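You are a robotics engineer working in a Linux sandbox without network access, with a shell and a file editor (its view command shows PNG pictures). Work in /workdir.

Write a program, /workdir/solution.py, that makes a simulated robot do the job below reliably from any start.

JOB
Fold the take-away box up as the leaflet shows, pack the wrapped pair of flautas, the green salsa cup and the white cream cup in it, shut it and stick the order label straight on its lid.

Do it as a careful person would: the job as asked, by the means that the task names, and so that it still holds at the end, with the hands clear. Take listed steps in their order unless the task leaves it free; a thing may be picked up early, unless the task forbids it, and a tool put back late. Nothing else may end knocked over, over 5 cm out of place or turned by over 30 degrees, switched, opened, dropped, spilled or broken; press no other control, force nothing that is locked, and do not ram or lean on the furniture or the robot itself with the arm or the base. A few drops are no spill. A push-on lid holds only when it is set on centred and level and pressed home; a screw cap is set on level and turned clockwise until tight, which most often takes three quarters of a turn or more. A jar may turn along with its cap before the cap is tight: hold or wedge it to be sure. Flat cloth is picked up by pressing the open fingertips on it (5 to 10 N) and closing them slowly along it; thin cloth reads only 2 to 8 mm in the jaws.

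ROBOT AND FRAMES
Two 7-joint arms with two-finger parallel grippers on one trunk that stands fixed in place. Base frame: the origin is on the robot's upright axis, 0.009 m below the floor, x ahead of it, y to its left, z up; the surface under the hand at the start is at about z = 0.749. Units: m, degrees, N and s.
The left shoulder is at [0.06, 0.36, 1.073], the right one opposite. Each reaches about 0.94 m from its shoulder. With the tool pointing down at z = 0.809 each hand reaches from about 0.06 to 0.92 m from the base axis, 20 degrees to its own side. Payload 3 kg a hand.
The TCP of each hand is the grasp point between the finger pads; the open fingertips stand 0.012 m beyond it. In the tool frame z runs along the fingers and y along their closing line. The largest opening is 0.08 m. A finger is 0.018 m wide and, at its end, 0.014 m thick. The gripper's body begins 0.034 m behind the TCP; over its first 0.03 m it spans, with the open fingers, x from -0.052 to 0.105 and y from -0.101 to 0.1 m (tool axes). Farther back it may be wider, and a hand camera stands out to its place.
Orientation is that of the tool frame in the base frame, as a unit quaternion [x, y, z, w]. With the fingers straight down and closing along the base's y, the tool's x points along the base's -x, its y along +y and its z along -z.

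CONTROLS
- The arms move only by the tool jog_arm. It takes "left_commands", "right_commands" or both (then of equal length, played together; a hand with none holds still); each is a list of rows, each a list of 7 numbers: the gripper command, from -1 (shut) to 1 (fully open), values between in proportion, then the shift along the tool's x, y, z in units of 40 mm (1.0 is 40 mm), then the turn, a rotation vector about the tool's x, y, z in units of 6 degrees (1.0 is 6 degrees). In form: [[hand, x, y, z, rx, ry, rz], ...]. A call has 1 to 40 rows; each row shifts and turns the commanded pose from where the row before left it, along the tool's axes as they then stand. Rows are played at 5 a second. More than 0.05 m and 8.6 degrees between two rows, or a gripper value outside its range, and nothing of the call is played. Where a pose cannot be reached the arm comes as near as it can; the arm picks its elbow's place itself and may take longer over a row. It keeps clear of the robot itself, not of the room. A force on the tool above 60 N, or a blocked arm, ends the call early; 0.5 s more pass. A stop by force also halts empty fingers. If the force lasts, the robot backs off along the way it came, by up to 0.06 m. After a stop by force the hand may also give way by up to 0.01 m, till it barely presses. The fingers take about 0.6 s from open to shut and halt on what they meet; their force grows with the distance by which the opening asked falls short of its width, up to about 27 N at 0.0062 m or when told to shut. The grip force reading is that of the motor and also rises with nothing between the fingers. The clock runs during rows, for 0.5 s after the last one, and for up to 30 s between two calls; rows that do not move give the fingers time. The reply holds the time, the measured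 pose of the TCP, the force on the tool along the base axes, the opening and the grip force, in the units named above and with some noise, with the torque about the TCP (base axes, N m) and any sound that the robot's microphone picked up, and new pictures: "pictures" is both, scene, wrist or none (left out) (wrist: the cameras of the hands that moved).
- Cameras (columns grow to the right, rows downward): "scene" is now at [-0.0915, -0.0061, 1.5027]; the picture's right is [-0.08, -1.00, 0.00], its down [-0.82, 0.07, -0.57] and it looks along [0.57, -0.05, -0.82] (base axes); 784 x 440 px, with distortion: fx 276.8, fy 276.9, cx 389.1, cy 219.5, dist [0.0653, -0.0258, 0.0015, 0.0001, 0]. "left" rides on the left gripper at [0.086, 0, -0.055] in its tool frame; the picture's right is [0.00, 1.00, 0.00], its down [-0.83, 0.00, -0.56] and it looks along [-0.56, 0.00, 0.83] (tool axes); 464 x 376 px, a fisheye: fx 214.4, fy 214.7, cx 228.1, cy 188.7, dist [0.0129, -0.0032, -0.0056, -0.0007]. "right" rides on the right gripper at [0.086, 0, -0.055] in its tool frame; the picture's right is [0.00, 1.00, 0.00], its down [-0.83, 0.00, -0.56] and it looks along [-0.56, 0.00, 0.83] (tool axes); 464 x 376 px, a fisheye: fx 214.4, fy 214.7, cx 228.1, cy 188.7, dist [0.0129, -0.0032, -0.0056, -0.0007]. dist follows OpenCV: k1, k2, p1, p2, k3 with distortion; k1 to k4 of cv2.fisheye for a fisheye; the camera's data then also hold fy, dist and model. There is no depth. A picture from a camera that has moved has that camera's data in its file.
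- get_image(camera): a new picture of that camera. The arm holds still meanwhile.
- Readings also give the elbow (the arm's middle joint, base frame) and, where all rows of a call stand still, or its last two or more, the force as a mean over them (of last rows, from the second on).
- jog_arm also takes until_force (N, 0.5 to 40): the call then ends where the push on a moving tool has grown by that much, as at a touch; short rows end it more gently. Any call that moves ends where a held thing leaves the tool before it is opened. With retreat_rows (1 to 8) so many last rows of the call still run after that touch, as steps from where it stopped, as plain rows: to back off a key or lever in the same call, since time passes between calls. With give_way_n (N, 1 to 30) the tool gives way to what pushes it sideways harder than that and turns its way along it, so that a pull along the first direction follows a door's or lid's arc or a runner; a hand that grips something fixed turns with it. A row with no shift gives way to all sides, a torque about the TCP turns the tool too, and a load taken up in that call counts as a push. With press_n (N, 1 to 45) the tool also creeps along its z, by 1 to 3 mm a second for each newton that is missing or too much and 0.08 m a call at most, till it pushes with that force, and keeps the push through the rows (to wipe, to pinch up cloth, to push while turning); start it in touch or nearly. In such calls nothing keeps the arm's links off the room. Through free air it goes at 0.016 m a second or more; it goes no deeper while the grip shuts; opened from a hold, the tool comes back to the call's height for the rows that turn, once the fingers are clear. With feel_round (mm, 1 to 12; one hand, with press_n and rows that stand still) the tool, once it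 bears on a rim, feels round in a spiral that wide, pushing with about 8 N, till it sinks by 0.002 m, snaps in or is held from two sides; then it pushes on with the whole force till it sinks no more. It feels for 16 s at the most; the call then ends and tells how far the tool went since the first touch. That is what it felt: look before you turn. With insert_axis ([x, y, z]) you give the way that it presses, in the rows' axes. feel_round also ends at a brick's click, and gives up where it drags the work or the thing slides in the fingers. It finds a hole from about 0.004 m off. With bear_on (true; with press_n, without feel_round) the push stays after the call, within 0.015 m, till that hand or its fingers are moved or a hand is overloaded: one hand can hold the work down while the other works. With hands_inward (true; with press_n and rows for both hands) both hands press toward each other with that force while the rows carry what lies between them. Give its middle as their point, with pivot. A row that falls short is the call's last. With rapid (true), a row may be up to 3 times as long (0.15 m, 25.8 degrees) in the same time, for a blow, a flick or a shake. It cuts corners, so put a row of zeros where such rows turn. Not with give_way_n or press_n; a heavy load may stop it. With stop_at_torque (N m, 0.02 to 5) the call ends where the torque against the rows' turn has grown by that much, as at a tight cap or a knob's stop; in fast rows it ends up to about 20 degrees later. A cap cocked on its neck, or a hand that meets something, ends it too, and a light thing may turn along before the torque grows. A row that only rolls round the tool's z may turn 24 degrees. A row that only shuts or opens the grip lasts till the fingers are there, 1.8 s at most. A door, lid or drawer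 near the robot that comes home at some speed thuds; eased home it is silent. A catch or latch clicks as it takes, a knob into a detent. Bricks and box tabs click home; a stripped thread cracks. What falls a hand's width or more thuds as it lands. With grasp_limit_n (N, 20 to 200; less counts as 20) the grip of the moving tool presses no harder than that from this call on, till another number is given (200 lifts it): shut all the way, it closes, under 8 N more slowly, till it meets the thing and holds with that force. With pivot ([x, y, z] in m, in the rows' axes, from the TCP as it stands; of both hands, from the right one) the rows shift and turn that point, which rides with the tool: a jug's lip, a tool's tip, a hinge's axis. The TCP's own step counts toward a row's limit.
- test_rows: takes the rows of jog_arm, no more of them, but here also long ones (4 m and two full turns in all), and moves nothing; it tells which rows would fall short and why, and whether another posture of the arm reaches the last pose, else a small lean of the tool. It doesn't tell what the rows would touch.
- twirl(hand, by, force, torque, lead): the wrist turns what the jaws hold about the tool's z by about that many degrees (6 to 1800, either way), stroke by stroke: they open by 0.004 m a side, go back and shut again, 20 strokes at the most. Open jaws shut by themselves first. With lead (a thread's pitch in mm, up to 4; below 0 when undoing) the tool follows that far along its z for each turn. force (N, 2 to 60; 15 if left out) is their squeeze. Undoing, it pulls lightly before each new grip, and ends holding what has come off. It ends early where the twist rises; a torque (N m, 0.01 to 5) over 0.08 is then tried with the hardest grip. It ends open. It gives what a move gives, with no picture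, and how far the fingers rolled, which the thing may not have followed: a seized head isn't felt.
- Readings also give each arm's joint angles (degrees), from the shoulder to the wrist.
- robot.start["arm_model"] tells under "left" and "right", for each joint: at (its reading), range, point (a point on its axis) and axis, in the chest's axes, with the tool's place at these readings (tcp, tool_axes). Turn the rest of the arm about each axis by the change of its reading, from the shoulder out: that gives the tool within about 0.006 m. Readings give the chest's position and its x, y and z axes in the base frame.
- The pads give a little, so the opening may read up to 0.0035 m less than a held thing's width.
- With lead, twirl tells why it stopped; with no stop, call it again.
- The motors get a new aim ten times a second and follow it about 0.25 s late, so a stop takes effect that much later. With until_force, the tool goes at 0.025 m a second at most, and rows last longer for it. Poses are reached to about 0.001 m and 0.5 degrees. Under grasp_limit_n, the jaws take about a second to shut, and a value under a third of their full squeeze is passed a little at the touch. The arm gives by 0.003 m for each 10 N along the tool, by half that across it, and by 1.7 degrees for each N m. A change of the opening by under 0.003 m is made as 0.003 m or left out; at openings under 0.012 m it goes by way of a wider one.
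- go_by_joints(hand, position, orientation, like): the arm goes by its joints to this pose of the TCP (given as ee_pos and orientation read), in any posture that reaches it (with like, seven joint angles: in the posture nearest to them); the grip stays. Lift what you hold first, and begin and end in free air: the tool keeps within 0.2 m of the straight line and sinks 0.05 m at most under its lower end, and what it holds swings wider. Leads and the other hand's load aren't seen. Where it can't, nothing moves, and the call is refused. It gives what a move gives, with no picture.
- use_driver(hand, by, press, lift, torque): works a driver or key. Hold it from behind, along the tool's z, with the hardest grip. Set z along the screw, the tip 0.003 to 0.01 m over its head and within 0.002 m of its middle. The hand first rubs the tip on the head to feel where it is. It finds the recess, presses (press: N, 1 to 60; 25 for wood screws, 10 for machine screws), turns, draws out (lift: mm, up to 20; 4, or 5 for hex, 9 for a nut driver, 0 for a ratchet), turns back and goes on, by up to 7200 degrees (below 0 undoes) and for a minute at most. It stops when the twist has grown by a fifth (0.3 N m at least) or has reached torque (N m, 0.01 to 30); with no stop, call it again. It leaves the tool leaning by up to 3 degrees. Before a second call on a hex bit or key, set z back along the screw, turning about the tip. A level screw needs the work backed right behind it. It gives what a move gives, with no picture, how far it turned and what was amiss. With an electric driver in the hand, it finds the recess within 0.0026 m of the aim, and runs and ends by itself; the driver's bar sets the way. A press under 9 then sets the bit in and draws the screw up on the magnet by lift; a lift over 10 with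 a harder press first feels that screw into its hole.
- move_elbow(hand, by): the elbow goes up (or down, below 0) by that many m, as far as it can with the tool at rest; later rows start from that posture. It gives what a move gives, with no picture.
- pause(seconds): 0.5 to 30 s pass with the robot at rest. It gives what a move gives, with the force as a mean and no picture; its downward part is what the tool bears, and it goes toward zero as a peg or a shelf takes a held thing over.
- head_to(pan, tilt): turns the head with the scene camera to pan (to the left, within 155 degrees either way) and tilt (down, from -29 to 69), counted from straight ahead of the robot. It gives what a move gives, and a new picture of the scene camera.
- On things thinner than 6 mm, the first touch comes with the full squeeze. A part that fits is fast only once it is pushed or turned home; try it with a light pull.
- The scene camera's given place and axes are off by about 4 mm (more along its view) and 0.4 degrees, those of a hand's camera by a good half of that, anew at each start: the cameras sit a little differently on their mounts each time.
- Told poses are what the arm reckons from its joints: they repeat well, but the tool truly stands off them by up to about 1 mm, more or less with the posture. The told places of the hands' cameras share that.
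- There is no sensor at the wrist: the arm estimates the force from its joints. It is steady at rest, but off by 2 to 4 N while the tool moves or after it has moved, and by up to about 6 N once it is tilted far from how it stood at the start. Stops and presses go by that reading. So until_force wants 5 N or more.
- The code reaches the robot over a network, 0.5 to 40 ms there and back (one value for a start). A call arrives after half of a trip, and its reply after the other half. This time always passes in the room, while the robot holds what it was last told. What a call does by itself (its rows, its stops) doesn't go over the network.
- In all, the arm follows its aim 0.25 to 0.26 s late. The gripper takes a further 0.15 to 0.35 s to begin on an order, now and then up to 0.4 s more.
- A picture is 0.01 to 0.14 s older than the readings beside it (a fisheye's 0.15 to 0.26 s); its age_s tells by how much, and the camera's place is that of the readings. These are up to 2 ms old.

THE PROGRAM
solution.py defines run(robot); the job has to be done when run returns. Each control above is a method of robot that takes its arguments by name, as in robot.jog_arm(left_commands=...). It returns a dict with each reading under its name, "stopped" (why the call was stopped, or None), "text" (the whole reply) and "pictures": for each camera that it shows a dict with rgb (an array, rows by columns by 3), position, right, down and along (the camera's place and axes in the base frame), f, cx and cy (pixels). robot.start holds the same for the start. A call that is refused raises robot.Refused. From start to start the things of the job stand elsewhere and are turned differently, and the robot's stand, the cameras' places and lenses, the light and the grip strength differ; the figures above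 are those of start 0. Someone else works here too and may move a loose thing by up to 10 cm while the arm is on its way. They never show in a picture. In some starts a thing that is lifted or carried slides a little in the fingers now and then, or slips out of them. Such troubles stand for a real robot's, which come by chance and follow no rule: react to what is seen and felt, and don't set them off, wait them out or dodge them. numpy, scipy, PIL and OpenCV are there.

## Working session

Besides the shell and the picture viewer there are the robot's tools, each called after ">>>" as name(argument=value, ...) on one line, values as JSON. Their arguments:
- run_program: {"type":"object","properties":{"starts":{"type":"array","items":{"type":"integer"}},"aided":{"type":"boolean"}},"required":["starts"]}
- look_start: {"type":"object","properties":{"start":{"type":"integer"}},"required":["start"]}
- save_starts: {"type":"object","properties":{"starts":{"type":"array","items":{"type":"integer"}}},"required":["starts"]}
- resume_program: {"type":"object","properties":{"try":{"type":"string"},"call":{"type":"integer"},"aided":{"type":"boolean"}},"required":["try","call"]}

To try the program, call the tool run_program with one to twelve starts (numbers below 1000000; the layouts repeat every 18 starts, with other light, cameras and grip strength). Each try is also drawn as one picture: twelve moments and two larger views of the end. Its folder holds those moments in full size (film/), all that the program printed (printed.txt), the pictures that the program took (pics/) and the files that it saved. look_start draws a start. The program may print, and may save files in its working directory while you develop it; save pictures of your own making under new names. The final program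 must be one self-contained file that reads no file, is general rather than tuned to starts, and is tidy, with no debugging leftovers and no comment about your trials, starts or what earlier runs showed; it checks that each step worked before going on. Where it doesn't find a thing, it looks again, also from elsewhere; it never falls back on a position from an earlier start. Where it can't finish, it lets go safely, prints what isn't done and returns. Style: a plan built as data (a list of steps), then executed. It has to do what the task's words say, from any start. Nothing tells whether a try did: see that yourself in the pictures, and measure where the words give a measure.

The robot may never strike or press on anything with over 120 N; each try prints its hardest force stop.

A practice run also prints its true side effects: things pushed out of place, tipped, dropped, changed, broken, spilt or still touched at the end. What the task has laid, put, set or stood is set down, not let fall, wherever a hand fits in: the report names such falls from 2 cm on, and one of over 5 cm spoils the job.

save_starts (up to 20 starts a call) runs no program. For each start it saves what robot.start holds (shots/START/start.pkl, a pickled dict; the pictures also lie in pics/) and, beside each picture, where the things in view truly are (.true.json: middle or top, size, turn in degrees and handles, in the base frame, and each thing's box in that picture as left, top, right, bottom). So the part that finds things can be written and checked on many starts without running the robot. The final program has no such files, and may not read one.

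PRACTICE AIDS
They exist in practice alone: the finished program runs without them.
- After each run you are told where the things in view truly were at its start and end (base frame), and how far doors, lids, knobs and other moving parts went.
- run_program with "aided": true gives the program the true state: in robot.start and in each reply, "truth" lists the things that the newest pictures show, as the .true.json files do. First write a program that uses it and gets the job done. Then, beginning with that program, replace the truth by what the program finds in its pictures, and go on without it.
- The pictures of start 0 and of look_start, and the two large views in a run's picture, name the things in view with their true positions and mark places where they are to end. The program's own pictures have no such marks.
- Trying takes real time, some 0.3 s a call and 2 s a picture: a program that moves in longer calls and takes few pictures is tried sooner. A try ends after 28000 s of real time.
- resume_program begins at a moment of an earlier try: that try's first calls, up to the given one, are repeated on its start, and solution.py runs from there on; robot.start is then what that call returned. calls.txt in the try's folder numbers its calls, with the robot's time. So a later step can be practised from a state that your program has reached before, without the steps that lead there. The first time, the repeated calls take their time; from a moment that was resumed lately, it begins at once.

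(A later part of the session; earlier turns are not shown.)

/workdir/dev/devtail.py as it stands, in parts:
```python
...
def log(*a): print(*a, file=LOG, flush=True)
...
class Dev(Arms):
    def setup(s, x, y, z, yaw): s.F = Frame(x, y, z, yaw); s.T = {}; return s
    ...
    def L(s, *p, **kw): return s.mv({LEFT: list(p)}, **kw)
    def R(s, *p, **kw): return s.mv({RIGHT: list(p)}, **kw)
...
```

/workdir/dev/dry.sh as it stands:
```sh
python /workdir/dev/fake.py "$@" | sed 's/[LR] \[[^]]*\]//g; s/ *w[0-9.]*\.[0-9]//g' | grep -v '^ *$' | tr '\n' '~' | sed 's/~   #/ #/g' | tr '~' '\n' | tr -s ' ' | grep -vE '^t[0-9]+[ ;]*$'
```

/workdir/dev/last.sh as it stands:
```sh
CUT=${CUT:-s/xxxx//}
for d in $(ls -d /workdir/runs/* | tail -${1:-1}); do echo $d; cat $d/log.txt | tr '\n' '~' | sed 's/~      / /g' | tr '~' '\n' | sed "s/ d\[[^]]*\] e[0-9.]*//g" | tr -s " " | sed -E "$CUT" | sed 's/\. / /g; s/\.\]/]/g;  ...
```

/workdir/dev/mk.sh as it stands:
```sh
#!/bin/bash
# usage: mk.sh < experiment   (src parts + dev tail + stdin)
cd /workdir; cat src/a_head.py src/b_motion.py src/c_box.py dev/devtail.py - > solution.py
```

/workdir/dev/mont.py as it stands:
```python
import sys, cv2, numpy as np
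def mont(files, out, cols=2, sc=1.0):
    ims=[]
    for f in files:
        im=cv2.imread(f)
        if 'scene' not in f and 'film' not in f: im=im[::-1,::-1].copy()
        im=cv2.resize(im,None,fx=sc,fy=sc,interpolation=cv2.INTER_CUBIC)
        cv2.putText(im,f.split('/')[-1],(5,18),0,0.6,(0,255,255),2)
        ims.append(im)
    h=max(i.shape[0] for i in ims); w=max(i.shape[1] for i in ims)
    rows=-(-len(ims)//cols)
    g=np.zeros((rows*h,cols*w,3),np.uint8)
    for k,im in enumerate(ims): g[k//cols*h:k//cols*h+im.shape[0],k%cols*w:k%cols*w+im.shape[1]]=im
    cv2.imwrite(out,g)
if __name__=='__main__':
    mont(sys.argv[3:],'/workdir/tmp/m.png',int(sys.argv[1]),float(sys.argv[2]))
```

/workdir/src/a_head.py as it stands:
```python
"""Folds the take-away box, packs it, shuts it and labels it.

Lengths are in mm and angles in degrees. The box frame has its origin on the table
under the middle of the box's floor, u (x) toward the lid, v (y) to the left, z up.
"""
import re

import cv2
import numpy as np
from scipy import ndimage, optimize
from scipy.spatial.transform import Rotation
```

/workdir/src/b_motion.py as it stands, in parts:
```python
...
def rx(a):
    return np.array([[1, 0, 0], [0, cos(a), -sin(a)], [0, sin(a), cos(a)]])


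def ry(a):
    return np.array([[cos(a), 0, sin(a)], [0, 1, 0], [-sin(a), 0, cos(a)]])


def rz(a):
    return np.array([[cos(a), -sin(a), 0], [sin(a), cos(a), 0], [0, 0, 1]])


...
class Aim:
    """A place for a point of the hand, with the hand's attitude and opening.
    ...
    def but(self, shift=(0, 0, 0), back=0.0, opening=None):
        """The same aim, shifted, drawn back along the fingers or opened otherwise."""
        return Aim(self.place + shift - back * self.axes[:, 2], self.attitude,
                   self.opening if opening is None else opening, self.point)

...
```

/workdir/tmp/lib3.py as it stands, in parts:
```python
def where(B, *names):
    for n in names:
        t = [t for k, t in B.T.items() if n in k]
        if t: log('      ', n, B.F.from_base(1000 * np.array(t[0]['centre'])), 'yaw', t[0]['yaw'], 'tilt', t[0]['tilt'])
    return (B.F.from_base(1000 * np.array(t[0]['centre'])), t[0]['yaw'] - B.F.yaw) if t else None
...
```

```bash
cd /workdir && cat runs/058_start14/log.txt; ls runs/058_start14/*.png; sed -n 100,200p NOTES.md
```

```text
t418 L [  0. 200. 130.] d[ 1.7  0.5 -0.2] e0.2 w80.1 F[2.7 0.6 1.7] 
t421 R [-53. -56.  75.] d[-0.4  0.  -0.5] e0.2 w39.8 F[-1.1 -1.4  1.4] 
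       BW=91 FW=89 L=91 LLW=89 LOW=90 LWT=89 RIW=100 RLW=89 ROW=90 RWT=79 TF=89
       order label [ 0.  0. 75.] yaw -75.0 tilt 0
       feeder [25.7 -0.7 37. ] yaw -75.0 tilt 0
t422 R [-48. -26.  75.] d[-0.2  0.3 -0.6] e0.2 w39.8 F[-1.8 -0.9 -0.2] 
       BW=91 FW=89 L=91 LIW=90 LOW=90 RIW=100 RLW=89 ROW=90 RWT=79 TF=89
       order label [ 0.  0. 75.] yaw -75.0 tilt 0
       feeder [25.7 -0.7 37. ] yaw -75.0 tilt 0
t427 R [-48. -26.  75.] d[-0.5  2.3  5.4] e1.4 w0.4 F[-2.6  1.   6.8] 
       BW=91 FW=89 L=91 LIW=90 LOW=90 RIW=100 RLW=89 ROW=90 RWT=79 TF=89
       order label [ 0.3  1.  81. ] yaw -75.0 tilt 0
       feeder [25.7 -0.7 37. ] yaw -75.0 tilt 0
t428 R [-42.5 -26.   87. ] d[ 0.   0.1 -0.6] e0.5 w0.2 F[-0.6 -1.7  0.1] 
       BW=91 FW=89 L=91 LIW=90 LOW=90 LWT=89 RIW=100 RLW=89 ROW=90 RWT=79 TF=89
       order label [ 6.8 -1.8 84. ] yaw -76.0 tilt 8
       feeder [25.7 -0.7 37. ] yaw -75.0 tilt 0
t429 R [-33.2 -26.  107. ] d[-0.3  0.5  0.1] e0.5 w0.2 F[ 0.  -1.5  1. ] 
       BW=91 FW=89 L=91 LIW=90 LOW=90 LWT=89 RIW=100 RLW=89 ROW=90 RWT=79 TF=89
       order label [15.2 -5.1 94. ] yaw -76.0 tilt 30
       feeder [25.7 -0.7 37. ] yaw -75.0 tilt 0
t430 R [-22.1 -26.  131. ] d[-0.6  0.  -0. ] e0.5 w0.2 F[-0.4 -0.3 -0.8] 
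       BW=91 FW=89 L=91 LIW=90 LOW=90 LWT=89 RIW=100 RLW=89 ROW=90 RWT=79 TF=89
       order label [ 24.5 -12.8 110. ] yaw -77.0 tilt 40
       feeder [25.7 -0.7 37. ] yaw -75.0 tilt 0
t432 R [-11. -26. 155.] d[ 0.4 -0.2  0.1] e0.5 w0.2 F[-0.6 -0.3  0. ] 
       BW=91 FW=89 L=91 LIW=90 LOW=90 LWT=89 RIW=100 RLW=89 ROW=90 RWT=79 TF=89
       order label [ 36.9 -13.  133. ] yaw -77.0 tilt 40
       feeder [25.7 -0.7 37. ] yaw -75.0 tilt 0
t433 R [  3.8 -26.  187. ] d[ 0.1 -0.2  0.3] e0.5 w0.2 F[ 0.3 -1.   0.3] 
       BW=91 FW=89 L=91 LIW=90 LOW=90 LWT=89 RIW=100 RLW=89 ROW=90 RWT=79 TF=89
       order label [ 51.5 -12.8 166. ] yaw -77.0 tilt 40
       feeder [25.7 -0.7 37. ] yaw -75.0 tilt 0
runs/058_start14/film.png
```

View /workdir/runs/058_start14/film.png

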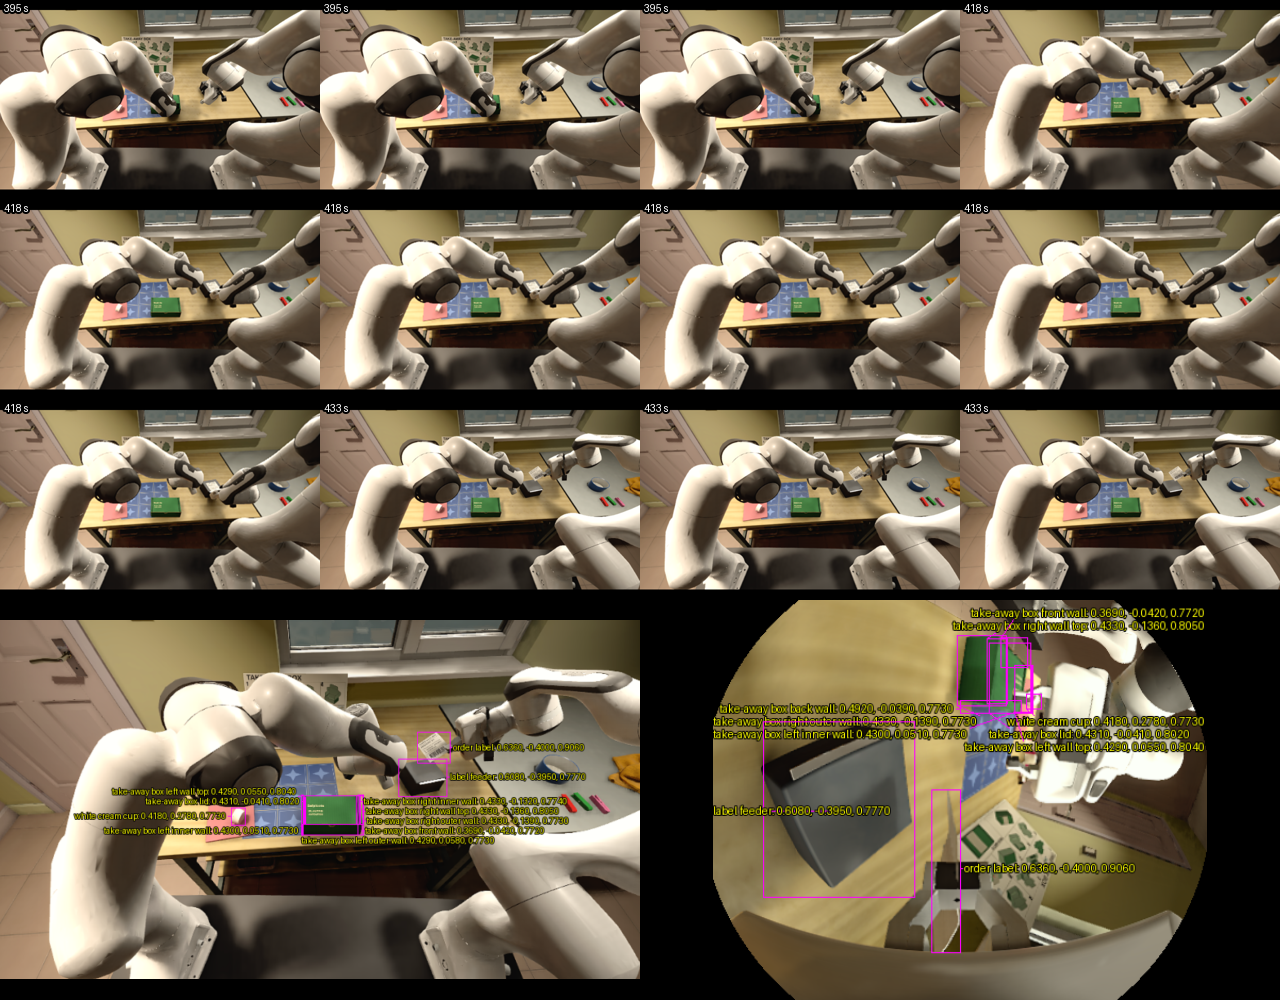

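```bash
cd /workdir && python dev/mont.py 3 1.0 runs/058_start14/pics/459_right.png runs/058_start14/pics/462_right.png runs/058_start14/pics/465_right.png runs/058_start14/pics/471_right.png runs/058_start14/pics/480_right.png runs/058_start14/pics/481_left.png
```

```text
(no output)
```

View /workdir/tmp/m.png

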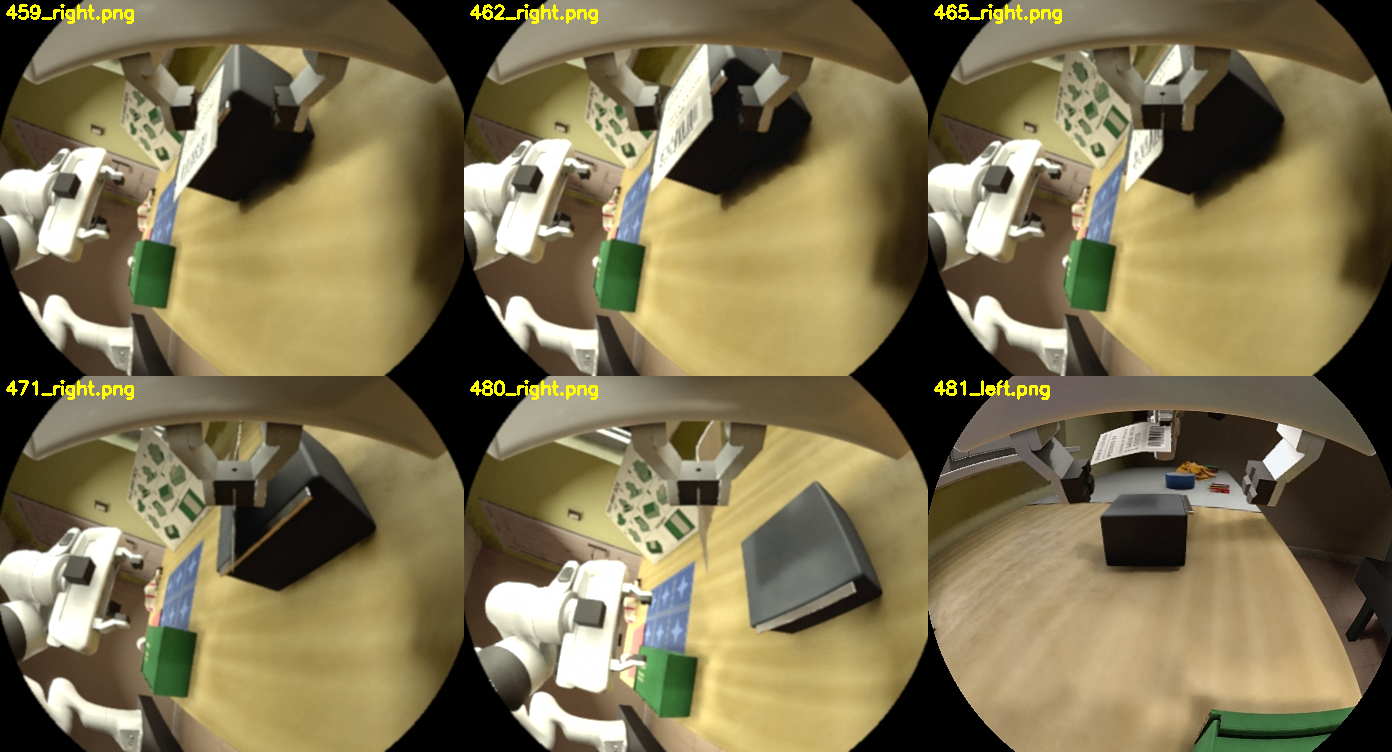

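```bash
cd /workdir && cat > tmp/e59.py <<'E'
def main(robot):
    B = Dev(robot).setup(431, -41, 740, 1)
    g = lambda u, z, beta=0, tau=0, w=0, v=-44: Aim((u, v, z), ry(beta) @ rx(-tau) @ ry(-90) @ rx(90) @ rz(-90), w)
    def look():
        B.look('right', 'left'); where(B, 'order label')
        t = B.T.get('order label')
        if t: log('      ', t['foot_top_z'], [k for k in t if k not in ('name', 'centre', 'size', 'yaw', 'tilt', 'foot_top_z', 'box')])
    p = lambda u, v, z, lean=20: Aim((u, v, z), rx(-lean) @ rz(-90), 0, (9, 0, 0))
    B.L(p(60, 0, 170), p(20, 90, 110))
    B.R(g(0, -230, 190, 0, 15).but((0, -200, 420)), g(-43, 160), speed=120); look(); B.look('scene'); log([t for k, t in B.T.items() if 'goal' in k])
    B.R(g(-43, 125), speed=60); look()
    B.R(g(-43, 110), speed=30); look()
    for b in (6, 12, 18):
        B.R(g(-43, 110, b), speed=30); look()
    B.L(p(42, 5, 95), speed=100); look(); B.L(p(42, 5, 68), speed=40); look(); B.L(p(42, 5, 60), speed=15, wait=3); look()
    B.R(g(-43, 110, b, w=24), wait=4); look(); B.R(g(-43, 110, b, w=24, v=-54), speed=30); look(); B.R(g(-43, 110, b, w=24, v=-80), speed=30); look()
    B.R(g(-43, 150, b, w=24, v=-160), speed=100); look()
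    B.L(p(42, 5, 100), speed=60); look(); B.look('scene')
E
cat tmp/lib.py tmp/lib3.py tmp/e59.py | dev/mk.sh; Q="057 058" J=1 dev/dry.sh 14
```

```text
t2 [45, 12, -5, 141, 51, 21, -95]
t11 [-78, 82, 71, 158, 40, 18, -56]
[]
t12 [-75, 83, 65, 155, 38, 19, -59]
t13 table:8(rbody) [-75, 84, 63, 153, 37, 20, -60]
t14 table:6(rbody) [-74, 83, 63, 153, 39, 20, -56]
t15 table:6(rbody) [-73, 82, 64, 153, 41, 21, -51]
t16 table:7(rbody) [-73, 81, 64, 153, 43, 22, -47]
t17 table:7(rbody) [49, 22, -4, 128, 46, 21, -86]
t18 table:7(rbody) [47, 26, -1, 127, 50, 19, -90]
t20 arms:39(block/fA) table:7(rbody) [45, 27, 0, 126, 50, 18, -90]
t22 arms:35(block/fA) table:7(rbody) [-73, 81, 64, 153, 43, 22, -47]
t22 arms:36(block/fA) table:7(rbody) [-74, 80, 63, 153, 42, 24, -46]
t24 table:7(rbody) [-77, 76, 62, 154, 40, 28, -44]
t25 [-91, 62, 67, 157, 36, 44, -37]
t27 [47, 22, -2, 128, 44, 21, -85]
```

```bash
cd /workdir && sed -i 's/g(0, -230, 190, 0, 15).but((0, -200, 420))/g(20, 190, 0, 15, v=-240)/' tmp/e59.py && cat tmp/lib.py tmp/lib3.py tmp/e59.py | dev/mk.sh; Q="057 058" J=1 dev/dry.sh 14
```

```text
t2 [45, 12, -5, 141, 51, 21, -95]
t6 [-76, 77, 72, 157, 48, 21, -62]
[]
t7 [-73, 79, 66, 154, 46, 22, -65]
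t8 table:8(rbody) [-72, 80, 64, 152, 45, 23, -66]
t9 table:6(rbody) [-72, 79, 64, 152, 47, 23, -61]
t10 table:6(rbody) [-71, 78, 64, 152, 49, 24, -57]
t10 table:7(rbody) [-70, 77, 64, 152, 51, 25, -52]
t12 table:7(rbody) [49, 22, -4, 128, 46, 21, -86]
t13 table:7(rbody) [47, 26, -1, 127, 50, 19, -90]
t15 arms:39(block/fA) table:7(rbody) [45, 27, 0, 126, 50, 18, -90]
t16 arms:35(block/fA) table:7(rbody) [-70, 77, 64, 152, 51, 25, -52]
t17 arms:36(block/fA) table:7(rbody) [-72, 76, 64, 152, 50, 27, -51]
t19 table:7(rbody) [-75, 72, 62, 153, 47, 32, -49]
t20 [-89, 58, 66, 156, 42, 47, -41]
t21 [47, 22, -2, 128, 44, 21, -85]
```

>>> resume_program(try="058_start14", call=425, aided=true)

```text
start 14: the program ran to its end; ended at 440 s after 6 calls; force stops 1, the hardest at 84 N; side effects: order label is still touched; order box right side is still touched; picture: runs/059_start14/film.png
truly, at the start (base frame, m): take-away box middle [0.506, -0.002, 0.741], turned -96.0 degrees; wrapped pair of flautas middle [0.502, 0.328, 0.76], turned -78.0 degrees; take-away box inside top [0.509, -0.003, 0.743], turned -96.0 degrees; green salsa cup middle [0.4, 0.346, 0.76], turned -78.0 degrees; white cream cup middle [0.415, 0.272, 0.76], turned -78.0 degrees; order label middle [0.583, -0.401, 0.815], turned -75.0 degrees; take-away box right wall top middle [0.487, -0.166, 0.741], turned to 0.0 degrees (shut 90.0, open 0.0); take-away box right outer wall middle [0.491, -0.131, 0.741], turned to 0.0 degrees (shut 90.0, open 0.0); take-away box right inner wall middle [0.483, -0.2, 0.741], turned to 0.0 degrees (shut 90.0, open 0.0); take-away box left inner wall middle [0.528, 0.196, 0.741], turned to 0.0 degrees (shut 90.0, open 0.0); pink prep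 board middle [0.447, 0.317, 0.743], turned -78.0 degrees; take-away box right back ear middle [0.583, -0.134, 0.741], turned to 0.0 degrees (shut 90.0, open 0.0); take-away box left wall top middle [0.524, 0.162, 0.741], turned to 0.0 degrees (shut 90.0, open 0.0); take-away box left outer wall middle [0.52, 0.127, 0.741], turned to 0.0 degrees (shut 90.0, open 0.0); take-away box right front ear middle [0.401, -0.113, 0.741], turned to -0.0 degrees (shut 90.0, open 0.0); take-away box left front ear middle [0.428, 0.13, 0.741], turned to -0.0 degrees (shut 90.0, open 0.0)
truly, at the end (base frame, m): white cream cup middle [0.418, 0.278, 0.773], turned -39.0 degrees; order label middle [0.437, -0.061, 0.884], turned -90.0 degrees; take-away box left wall top middle [0.431, 0.059, 0.804], turned to 89.0 degrees (shut 90.0, open 0.0); take-away box left lid wing middle [0.431, 0.051, 0.779], turned to 89.0 degrees (shut 90.0, open 0.0); take-away box left inner wall middle [0.431, 0.055, 0.773], turned to 90.3 degrees (shut 90.0, open 0.0); take-away box left outer wall middle [0.43, 0.062, 0.773], turned to 89.6 degrees (shut 90.0, open 0.0); take-away box lid middle [0.432, -0.037, 0.802], turned to 90.9 degrees (shut 90.0, open 0.0); take-away box right wall top middle [0.432, -0.132, 0.805], turned to 79.3 degrees (shut 90.0, open 0.0); take-away box right lid wing middle [0.432, -0.124, 0.779], turned to 89.1 degrees (shut 90.0, open 0.0); take-away box back wall middle [0.492, -0.036, 0.773], turned to 91.2 degrees (shut 90.0, open 0.0); take-away box right front ear middle [0.398, -0.132, 0.772], turned to 89.6 degrees (shut 90.0, open 0.0); take-away box right inner wall middle [0.432, -0.128, 0.774], turned to 100.0 degrees (shut 90.0, open 0.0); take-away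 box right outer wall middle [0.432, -0.135, 0.773], turned to 89.7 degrees (shut 90.0, open 0.0); take-away box front wall middle [0.369, -0.037, 0.772], turned to 89.2 degrees (shut 90.0, open 0.0); take-away box tuck flap middle [0.372, -0.037, 0.772], turned to 88.7 degrees (shut 90.0, open 0.0); pink prep board middle [0.447, 0.317, 0.743], turned -78.0 degrees
truly, parts that move: take-away box right wall top turns from 90 (shut) to 0 (open) degrees: 0 at the start, 0 to 79.3 on the way, 79.3 at the end; take-away box right outer wall turns from 90 (shut) to 0 (open) degrees: 0 at the start, 0 to 89.7 on the way, 89.7 at the end; take-away box right inner wall turns from 90 (shut) to 0 (open) degrees: 0 at the start, 0 to 100 on the way, 100 at the end; take-away box left inner wall turns from 90 (shut) to 0 (open) degrees: 0 at the start, 0 to 90.3 on the way, 90.3 at the end; take-away box right back ear turns from 90 (shut) to 0 (open) degrees: 0 at the start, 0 to 0 on the way, 0 at the end; take-away box left wall top turns from 90 (shut) to 0 (open) degrees: 0 at the start, 0 to 89 on the way, 89 at the end; take-away box left outer wall turns from 90 (shut) to 0 (open) degrees: 0 at the start, 0 to 89.6 on the way, 89.6 at the end; take-away box right front ear turns from 90 (shut) to 0 (open) degrees: -0 at the start, -0 to 89.6 on the way, 89.6 at the end
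```

```bash
cd /workdir && CUT='s/ (FW|BW|TF|L|[LR](BE|FE|IW|OW|WT|LW))[=*][0-9]+//g' dev/last.sh
```

```text
/workdir/runs/059_start14
t435 L [20 90 110] w53.0 F[2.1 0.2 1.6] 
t439 R [-43 -44 160] w0.2 F[2.1 -3.9 3.3] order label [4.6 -23.1 145 ] yaw -90.0 tilt 21 [0.865, 0.906] []
[]
t440 R [-43 -44 125] w0.2 F[-0.6 -4.2 5.4] stopped in row 3 (right hand): the force on the tool passed its limit at 84 N (the readings are from after the stop); the commanded pose is now the measured one
TROUBLE stopped in row 3 (right hand): the force on the tool passed its limit at 84 N (the readings are from after the stop); the commanded pose is now the measured one
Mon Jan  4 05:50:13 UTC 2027
```

```bash
cd /workdir && sed -i 's/tau=0, w=0, v=-44/tau=4, w=0, v=-57/; s/v=-54)/v=-67)/; s/v=-80)/v=-90)/; s/g(-43, 160), speed=120/g(-43, 185), speed=120/; s/p(42, 5,/p(42, -6,/g' tmp/e59.py && cat tmp/lib.py tmp/lib3.py tmp/e59.py | dev/mk.sh
```

```text
(no output)
```

>>> resume_program(try="058_start14", call=425, aided=true)

```text
start 14: the program ran to its end; ended at 458 s after 45 calls; force stops 0; side effects: none; picture: runs/060_start14/film.png
truly, at the start (base frame, m): take-away box middle [0.506, -0.002, 0.741], turned -96.0 degrees; wrapped pair of flautas middle [0.502, 0.328, 0.76], turned -78.0 degrees; take-away box inside top [0.509, -0.003, 0.743], turned -96.0 degrees; green salsa cup middle [0.4, 0.346, 0.76], turned -78.0 degrees; white cream cup middle [0.415, 0.272, 0.76], turned -78.0 degrees; order label middle [0.583, -0.401, 0.815], turned -75.0 degrees; take-away box right wall top middle [0.487, -0.166, 0.741], turned to 0.0 degrees (shut 90.0, open 0.0); take-away box right outer wall middle [0.491, -0.131, 0.741], turned to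 0.0 degrees (shut 90.0, open 0.0); take-away box right inner wall middle [0.483, -0.2, 0.741], turned to 0.0 degrees (shut 90.0, open 0.0); take-away box left inner wall middle [0.528, 0.196, 0.741], turned to 0.0 degrees (shut 90.0, open 0.0); pink prep board middle [0.447, 0.317, 0.743], turned -78.0 degrees; take-away box right back ear middle [0.583, -0.134, 0.741], turned to 0.0 degrees (shut 90.0, open 0.0); take-away box left wall top middle [0.524, 0.162, 0.741], turned to 0.0 degrees (shut 90.0, open 0.0); take-away box left outer wall middle [0.52, 0.127, 0.741], turned to 0.0 degrees (shut 90.0, open 0.0); take-away box right front ear middle [0.401, -0.113, 0.741], turned to -0.0 degrees (shut 90.0, open 0.0); take-away box left front ear middle [0.428, 0.13, 0.741], turned to -0.0 degrees (shut 90.0, open 0.0)
truly, at the end (base frame, m): take-away box middle [0.431, -0.04, 0.741], turned -89.0 degrees; green salsa cup middle [0.407, -0.084, 0.755], turned 3.0 degrees; white cream cup middle [0.418, 0.278, 0.773], turned -39.0 degrees; order label middle [0.434, -0.08, 0.813], turned -86.0 degrees; take-away box lid middle [0.432, -0.04, 0.811], turned to 82.8 degrees (shut 90.0, open 0.0); take-away box back wall middle [0.492, -0.039, 0.773], turned to 90.7 degrees (shut 90.0, open 0.0); take-away box right wall top middle [0.433, -0.135, 0.805], turned to 79.2 degrees (shut 90.0, open 0.0); take-away box right lid wing middle [0.43, -0.128, 0.788], turned to 88.9 degrees (shut 90.0, open 0.0); take-away box tuck flap middle [0.373, -0.041, 0.79], turned to 95.8 degrees (shut 90.0, open 0.0); take-away box right inner wall middle [0.433, -0.131, 0.774], turned to 100.0 degrees (shut 90.0, open 0.0); take-away box left wall top middle [0.429, 0.055,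 0.804], turned to 89.0 degrees (shut 90.0, open 0.0); take-away box right outer wall middle [0.433, -0.139, 0.773], turned to 89.7 degrees (shut 90.0, open 0.0); take-away box left lid wing middle [0.427, 0.047, 0.788], turned to 88.9 degrees (shut 90.0, open 0.0); take-away box front wall middle [0.369, -0.041, 0.772], turned to 89.3 degrees (shut 90.0, open 0.0); take-away box left back ear middle [0.463, 0.056, 0.771], turned to 89.5 degrees (shut 90.0, open 0.0); take-away box left inner wall middle [0.429, 0.051, 0.773], turned to 90.3 degrees (shut 90.0, open 0.0)
truly, parts that move: take-away box right wall top turns from 90 (shut) to 0 (open) degrees: 0 at the start, 0 to 79.2 on the way, 79.2 at the end; take-away box right outer wall turns from 90 (shut) to 0 (open) degrees: 0 at the start, 0 to 89.7 on the way, 89.7 at the end; take-away box right inner wall turns from 90 (shut) to 0 (open) degrees: 0 at the start, 0 to 100 on the way, 100 at the end; take-away box left inner wall turns from 90 (shut) to 0 (open) degrees: 0 at the start, 0 to 90.3 on the way, 90.3 at the end; take-away box right back ear turns from 90 (shut) to 0 (open) degrees: 0 at the start, 0 to 0 on the way, 0 at the end; take-away box left wall top turns from 90 (shut) to 0 (open) degrees: 0 at the start, 0 to 89 on the way, 89 at the end; take-away box left outer wall turns from 90 (shut) to 0 (open) degrees: 0 at the start, 0 to 89.6 on the way, 89.6 at the end; take-away box right front ear turns from 90 (shut) to 0 (open) degrees: -0 at the start, -0 to 89.6 on the way, 89.5 at the end
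```

```bash
cd /workdir && CUT='s/ (FW|BW|TF|L|[LR](BE|FE|IW|OW|WT|LW))[=*][0-9]+//g' dev/last.sh
```

```text
/workdir/runs/060_start14
t435 L [20 90 110] w53.0 F[1.7 0.7 2.2] 
t439 R [-43 -57 185] w0.2 F[2 -2.8 0.1] box [0 0 1] y0 t0 order label [6.4 -35.1 168 ] yaw -91.0 tilt 22 [0.887, 0.93] [] box [0 0 1] y0 t0
[]
t441 R [-43 -57 125] w0.2 F[1.3 -3.8 -0.5] box [0 0 1] y0 t0 order label [5.4 -37.1 107 ] yaw -91.0 tilt 23 [0.824, 0.87] []
t442 R [-43 -57 110] w0.2 F[-0.3 -2.4 0 ] box [0 0 1] y0 t0 order label [5.4 -36.1 93 ] yaw -91.0 tilt 23 [0.81, 0.855] []
t443 R [-43 -57 110] w0.2 F[1.1 -3.4 -0.5] box [0 0 1] y0 t0 order label [4.4 -36.1 88 ] yaw -89.0 tilt 25 [0.806, 0.851] []
t444 R [-43 -57 110] w0.2 F[1.3 -4 -1.5] box [0 0 1] y0 t0 order label [4.4 -35.1 89 ] yaw -88.0 tilt 24 [0.806, 0.852] []
t444 R [-43 -57 110] w0.2 F[0.7 -2.9 -1.2] box [0 0 1] y0 t0 order label [4.4 -33.1 89 ] yaw -89.0 tilt 24 [0.806, 0.853] []
t446 L [42 -6 95] w0.0 F[0.5 1.6 2.5] box [0 0 1] y0 t0 order label [4.4 -33.1 89 ] yaw -89.0 tilt 24 [0.806, 0.853] []
t447 L [42 -6 68] w0.0 F[0.3 1.1 4.5] box [0 0 1] y0 t0 order label [3.4 -33.1 89 ] yaw -85.0 tilt 33 [0.805, 0.853] []
t449 L [42 -6 60] w0.0 F[-2 0.6 16.7] box [0 0 1] y0 t0 order label [4.4 -34.1 88 ] yaw -85.0 tilt 38 [0.804, 0.852] []
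t452 R [-43 -57 110] w24.2 F[1.9 -2.9 -2.9] box [0 0 1] y0 t0 order label [3.4 -35.1 85 ] yaw -86.0 tilt 22 [0.804, 0.847] []
t452 R [-43 -67 110] w24.2 F[1.3 -3 -1.9] box [0 0 1] y0 t0 order label [3.4 -36.1 84 ] yaw -86.0 tilt 18 [0.804, 0.844] []
t454 R [-43 -90 110] w24.2 F[2.7 -2.7 0.5] box [0 0 1] y0 t0 order label [1.3 -39 66 ] yaw -86.0 tilt 6 [0.801, 0.81] []
t455 R [-43 -160 150] w24.2 F[2 -1.9 -1.5] box [0 0 1] y0 t0 order label [1.3 -39 64 ] yaw -86.0 tilt 2 [0.801, 0.806] []
t458 L [42 -6 100] w0.0 F[2.1 0.3 0.2] box [0 1 1] y0 t0 order label [2.3 -39 73 ] yaw -86.0 tilt 6 [0.806, 0.82] [] box [0 1 1] y0 t0
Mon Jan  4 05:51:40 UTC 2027
```

```bash
cd /workdir && ls runs/060_start14/pics/*.png | tr '\n' ' ' | sed 's/runs.060_start14.pics.//g'; cd runs/060_start14/pics; L=($(ls *_left.png)); R=($(ls *_right.png)); S=($(ls *_scene.png)); python /workdir/dev/mont.py 3 1.0 ${L[2]} ${L[5]} ${L[8]} ${L[9]} ${L[11]} ${L[12]} ${L[13]} ${R[12]} ${R[13]}
```

```text
483_left.png 486_right.png 487_left.png 488_scene.png 490_right.png 491_left.png 493_right.png 494_left.png 496_right.png 497_left.png 499_right.png 500_left.png 502_right.png 503_left.png 505_right.png 506_left.png 508_right.png 509_left.png 511_right.png 512_left.png 514_right.png 515_left.png 517_right.png 518_left.png 520_right.png 521_left.png 523_right.png 524_left.png 526_right.png 527_left.png 528_scene.png 
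```

View /workdir/tmp/m.png

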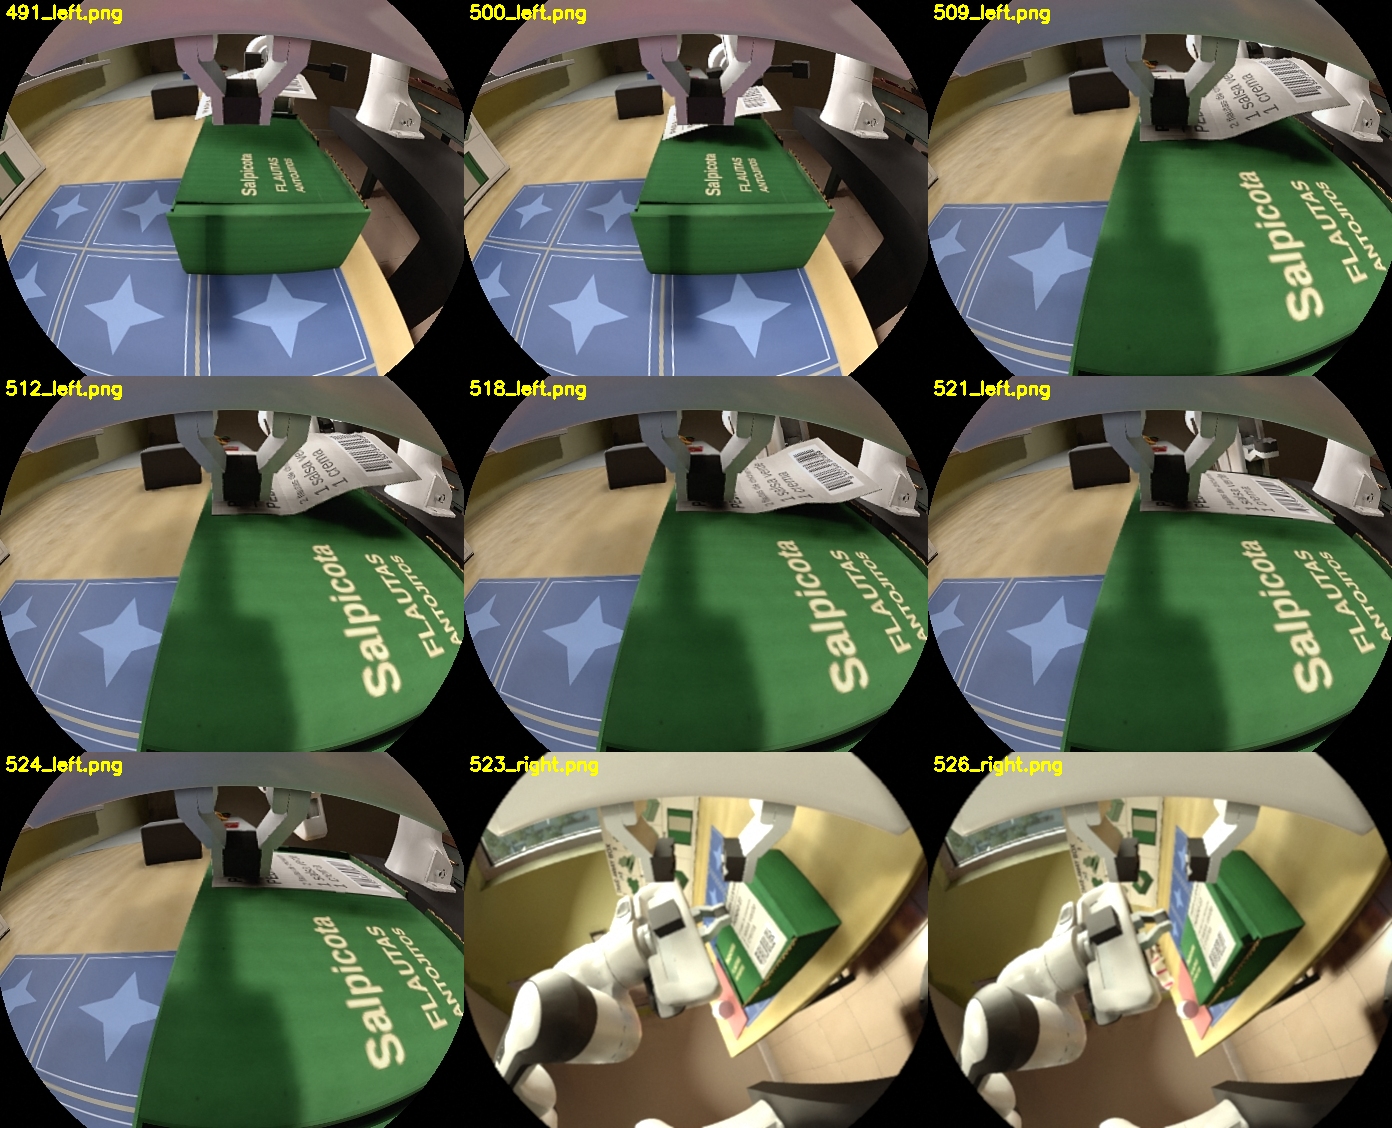

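```bash
cd /workdir && CUT='s/ ([LR](BE|FE|IW|OW|WT))[=*][0-9]+//g; s/box \[[^]]*\] y0 t0//g; s/order label.*//' dev/last.sh | tail -12; python dev/mont.py 2 1.5 runs/060_start14/pics/524_left.png runs/060_start14/pics/527_left.png runs/060_start14/pics/523_right.png runs/060_start14/pics/526_right.png
```

```text
t443 R [-43 -57 110] w0.2 F[1.1 -3.4 -0.5]  BW=91 FW=89 L=91 LLW=89 RLW=89 TF=89 
t444 R [-43 -57 110] w0.2 F[1.3 -4 -1.5]  BW=91 FW=89 L=91 LLW=89 RLW=89 TF=89 
t444 R [-43 -57 110] w0.2 F[0.7 -2.9 -1.2]  BW=91 FW=89 L=91 LLW=89 RLW=89 TF=89 
t446 L [42 -6 95] w0.0 F[0.5 1.6 2.5]  BW=91 FW=89 L=91 LLW=89 RLW=89 TF=89 
t447 L [42 -6 68] w0.0 F[0.3 1.1 4.5]  BW=91 FW=89 L=91 LLW=89 RLW=89 TF=89 
t449 L [42 -6 60] w0.0 F[-2 0.6 16.7]  BW=91 FW=89 L=91 LLW=89 RLW=89 TF=89 
t452 R [-43 -57 110] w24.2 F[1.9 -2.9 -2.9]  BW=91 FW=89 L=91 LLW=89 TF=88 
t452 R [-43 -67 110] w24.2 F[1.3 -3 -1.9]  BW=91 FW=89 L=91 LLW=89 RLW=89 TF=88 
t454 R [-43 -90 110] w24.2 F[2.7 -2.7 0.5]  BW=91 FW=89 L=92 LLW=89 RLW=89 
t455 R [-43 -160 150] w24.2 F[2 -1.9 -1.5]  BW=91 FW=89 L=92 LLW=89 
t458 L [42 -6 100] w0.0 F[2.1 0.3 0.2]  BW=91 FW=89 L=83 LLW=89 RLW=89 TF=96 
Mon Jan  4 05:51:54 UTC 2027
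```

View /workdir/tmp/m.png

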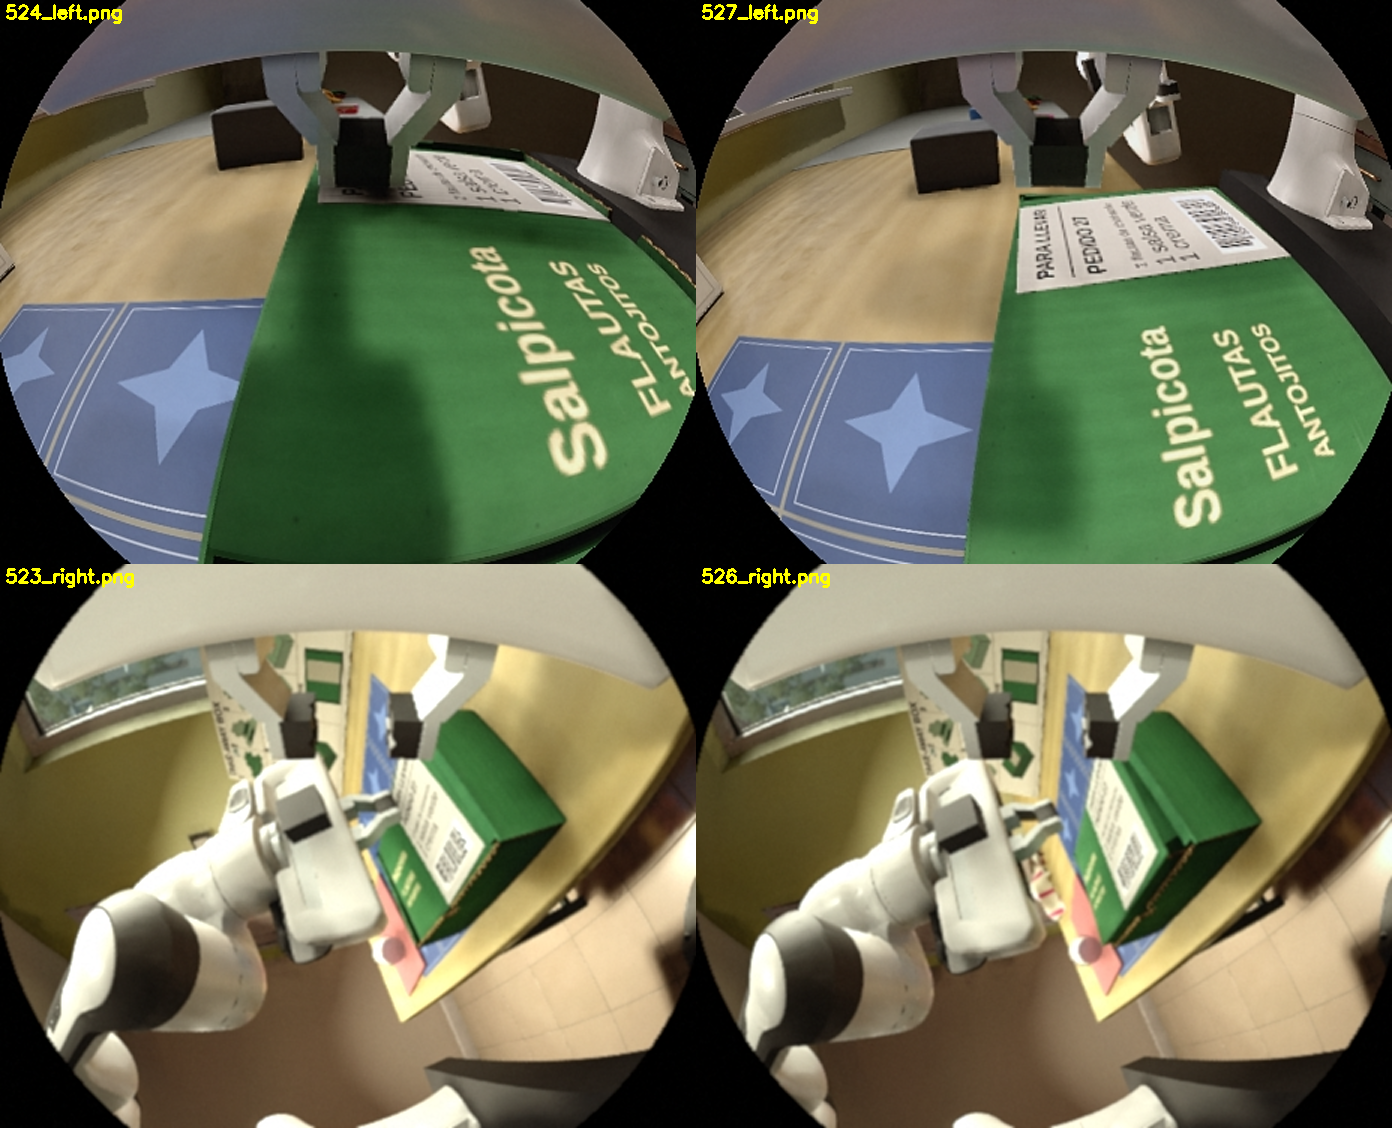

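```bash
cd /workdir && tail -1 runs/060_start14/calls.txt; cat > tmp/e61.py <<'E'
def main(robot):
    B = Dev(robot).setup(431, -40, 740, 1)
    def look():
        B.look('right'); t = B.T.get('order label')
        if t: log('      ', t['foot_top_z'], t['yaw'])
    p = lambda u, v, z, lean=0, w=0: Aim((u, v, z), rx(-lean) @ rz(-90), w, (9, 0, 0))
    B.R(Aim((-43, -200, 150), rx(-15) @ ry(-90) @ rx(90) @ rz(-90), 60), wait=20); look()
    for u, v, z, lean in ((-30, 50, 60, 0), (-30, -39, 60, 0), (0, -39, 60, 0), (42, -39, 61, 0), (42, 50, 60, 20), (42, -6, 60, 20), (-30, 50, 60, 0)):
        B.L(p(u, v, 90, lean), speed=100); B.L(p(u, v, 68, lean), speed=40); B.L(p(u, v, z, lean), speed=15, wait=4); look()
        B.L(p(u, v, 68, lean), speed=30, wait=2); look(); B.L(p(u, v, 90, lean), speed=60); look()
    B.L(p(40, -39, 90)); B.L(p(40, -39, 68), speed=40); B.L(p(40, -39, 63), speed=15, wait=2)
    B.L(p(0, -39, 61.5), speed=40); look(); B.L(p(-38, -39, 60), speed=40); look(); B.L(p(-38, -39, 100), speed=40, wait=10); look(); B.look('left')
E
cat tmp/lib.py tmp/lib3.py tmp/e61.py | dev/mk.sh
```

```text
470 457.6 s get_image
```

>>> resume_program(try="060_start14", call=470, aided=true)

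```text
start 14: the program ran to its end; ended at 520 s after 68 calls; force stops 0; side effects: none; picture: runs/061_start14/film.png
truly, at the start (base frame, m): take-away box middle [0.506, -0.002, 0.741], turned -96.0 degrees; wrapped pair of flautas middle [0.502, 0.328, 0.76], turned -78.0 degrees; take-away box inside top [0.509, -0.003, 0.743], turned -96.0 degrees; green salsa cup middle [0.4, 0.346, 0.76], turned -78.0 degrees; white cream cup middle [0.415, 0.272, 0.76], turned -78.0 degrees; order label middle [0.583, -0.401, 0.815], turned -75.0 degrees; take-away box right wall top middle [0.487, -0.166, 0.741], turned to 0.0 degrees (shut 90.0, open 0.0); take-away box right outer wall middle [0.491, -0.131, 0.741], turned to 0.0 degrees (shut 90.0, open 0.0); take-away box right inner wall middle [0.483, -0.2, 0.741], turned to 0.0 degrees (shut 90.0, open 0.0); take-away box left inner wall middle [0.528, 0.196, 0.741], turned to 0.0 degrees (shut 90.0, open 0.0); pink prep board middle [0.447, 0.317, 0.743], turned -78.0 degrees; take-away box right back ear middle [0.583, -0.134, 0.741], turned to 0.0 degrees (shut 90.0, open 0.0); take-away box left wall top middle [0.524, 0.162, 0.741], turned to 0.0 degrees (shut 90.0, open 0.0); take-away box left outer wall middle [0.52, 0.127, 0.741], turned to 0.0 degrees (shut 90.0, open 0.0); take-away box right front ear middle [0.401, -0.113, 0.741], turned to -0.0 degrees (shut 90.0, open 0.0); take-away box left front ear middle [0.428, 0.13, 0.741], turned to -0.0 degrees (shut 90.0, open 0.0)
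truly, at the end (base frame, m): white cream cup middle [0.418, 0.278, 0.773], turned -39.0 degrees; order label middle [0.359, -0.082, 0.804], turned -87.0 degrees; take-away box right wall top middle [0.358, -0.138, 0.805], turned to 79.2 degrees (shut 90.0, open 0.0); take-away box lid middle [0.359, -0.042, 0.802], turned to 91.0 degrees (shut 90.0, open 0.0); take-away box back wall middle [0.419, -0.043, 0.773], turned to 91.2 degrees (shut 90.0, open 0.0); take-away box right inner wall middle [0.358, -0.134, 0.774], turned to 100.0 degrees (shut 90.0, open 0.0); take-away box right outer wall middle [0.358, -0.141, 0.773], turned to 89.7 degrees (shut 90.0, open 0.0); take-away box tuck flap middle [0.3, -0.042, 0.772], turned to 88.7 degrees (shut 90.0, open 0.0); take-away box front wall middle [0.297, -0.042, 0.772], turned to 89.2 degrees (shut 90.0, open 0.0); take-away box left wall top middle [0.359, 0.053, 0.804], turned to 89.0 degrees (shut 90.0, open 0.0); take-away box left lid wing middle [0.359, 0.045, 0.778], turned to 89.1 degrees (shut 90.0, open 0.0); take-away box left inner wall middle [0.359, 0.049, 0.773], turned to 90.3 degrees (shut 90.0, open 0.0); take-away box left outer wall middle [0.359, 0.056, 0.773], turned to 89.6 degrees (shut 90.0, open 0.0); label feeder middle [0.608, -0.395, 0.777], turned -75.0 degrees; pink prep board middle [0.447, 0.317, 0.743], turned -78.0 degrees
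truly, parts that move: take-away box right wall top turns from 90 (shut) to 0 (open) degrees: 0 at the start, 0 to 79.2 on the way, 79.2 at the end; take-away box right outer wall turns from 90 (shut) to 0 (open) degrees: 0 at the start, 0 to 89.7 on the way, 89.7 at the end; take-away box right inner wall turns from 90 (shut) to 0 (open) degrees: 0 at the start, 0 to 100 on the way, 100 at the end; take-away box left inner wall turns from 90 (shut) to 0 (open) degrees: 0 at the start, 0 to 90.3 on the way, 90.3 at the end; take-away box right back ear turns from 90 (shut) to 0 (open) degrees: 0 at the start, 0 to 0 on the way, 0 at the end; take-away box left wall top turns from 90 (shut) to 0 (open) degrees: 0 at the start, 0 to 89 on the way, 89 at the end; take-away box left outer wall turns from 90 (shut) to 0 (open) degrees: 0 at the start, 0 to 89.6 on the way, 89.6 at the end; take-away box right front ear turns from 90 (shut) to 0 (open) degrees: -0 at the start, -0 to -0 on the way, -0 at the end
```

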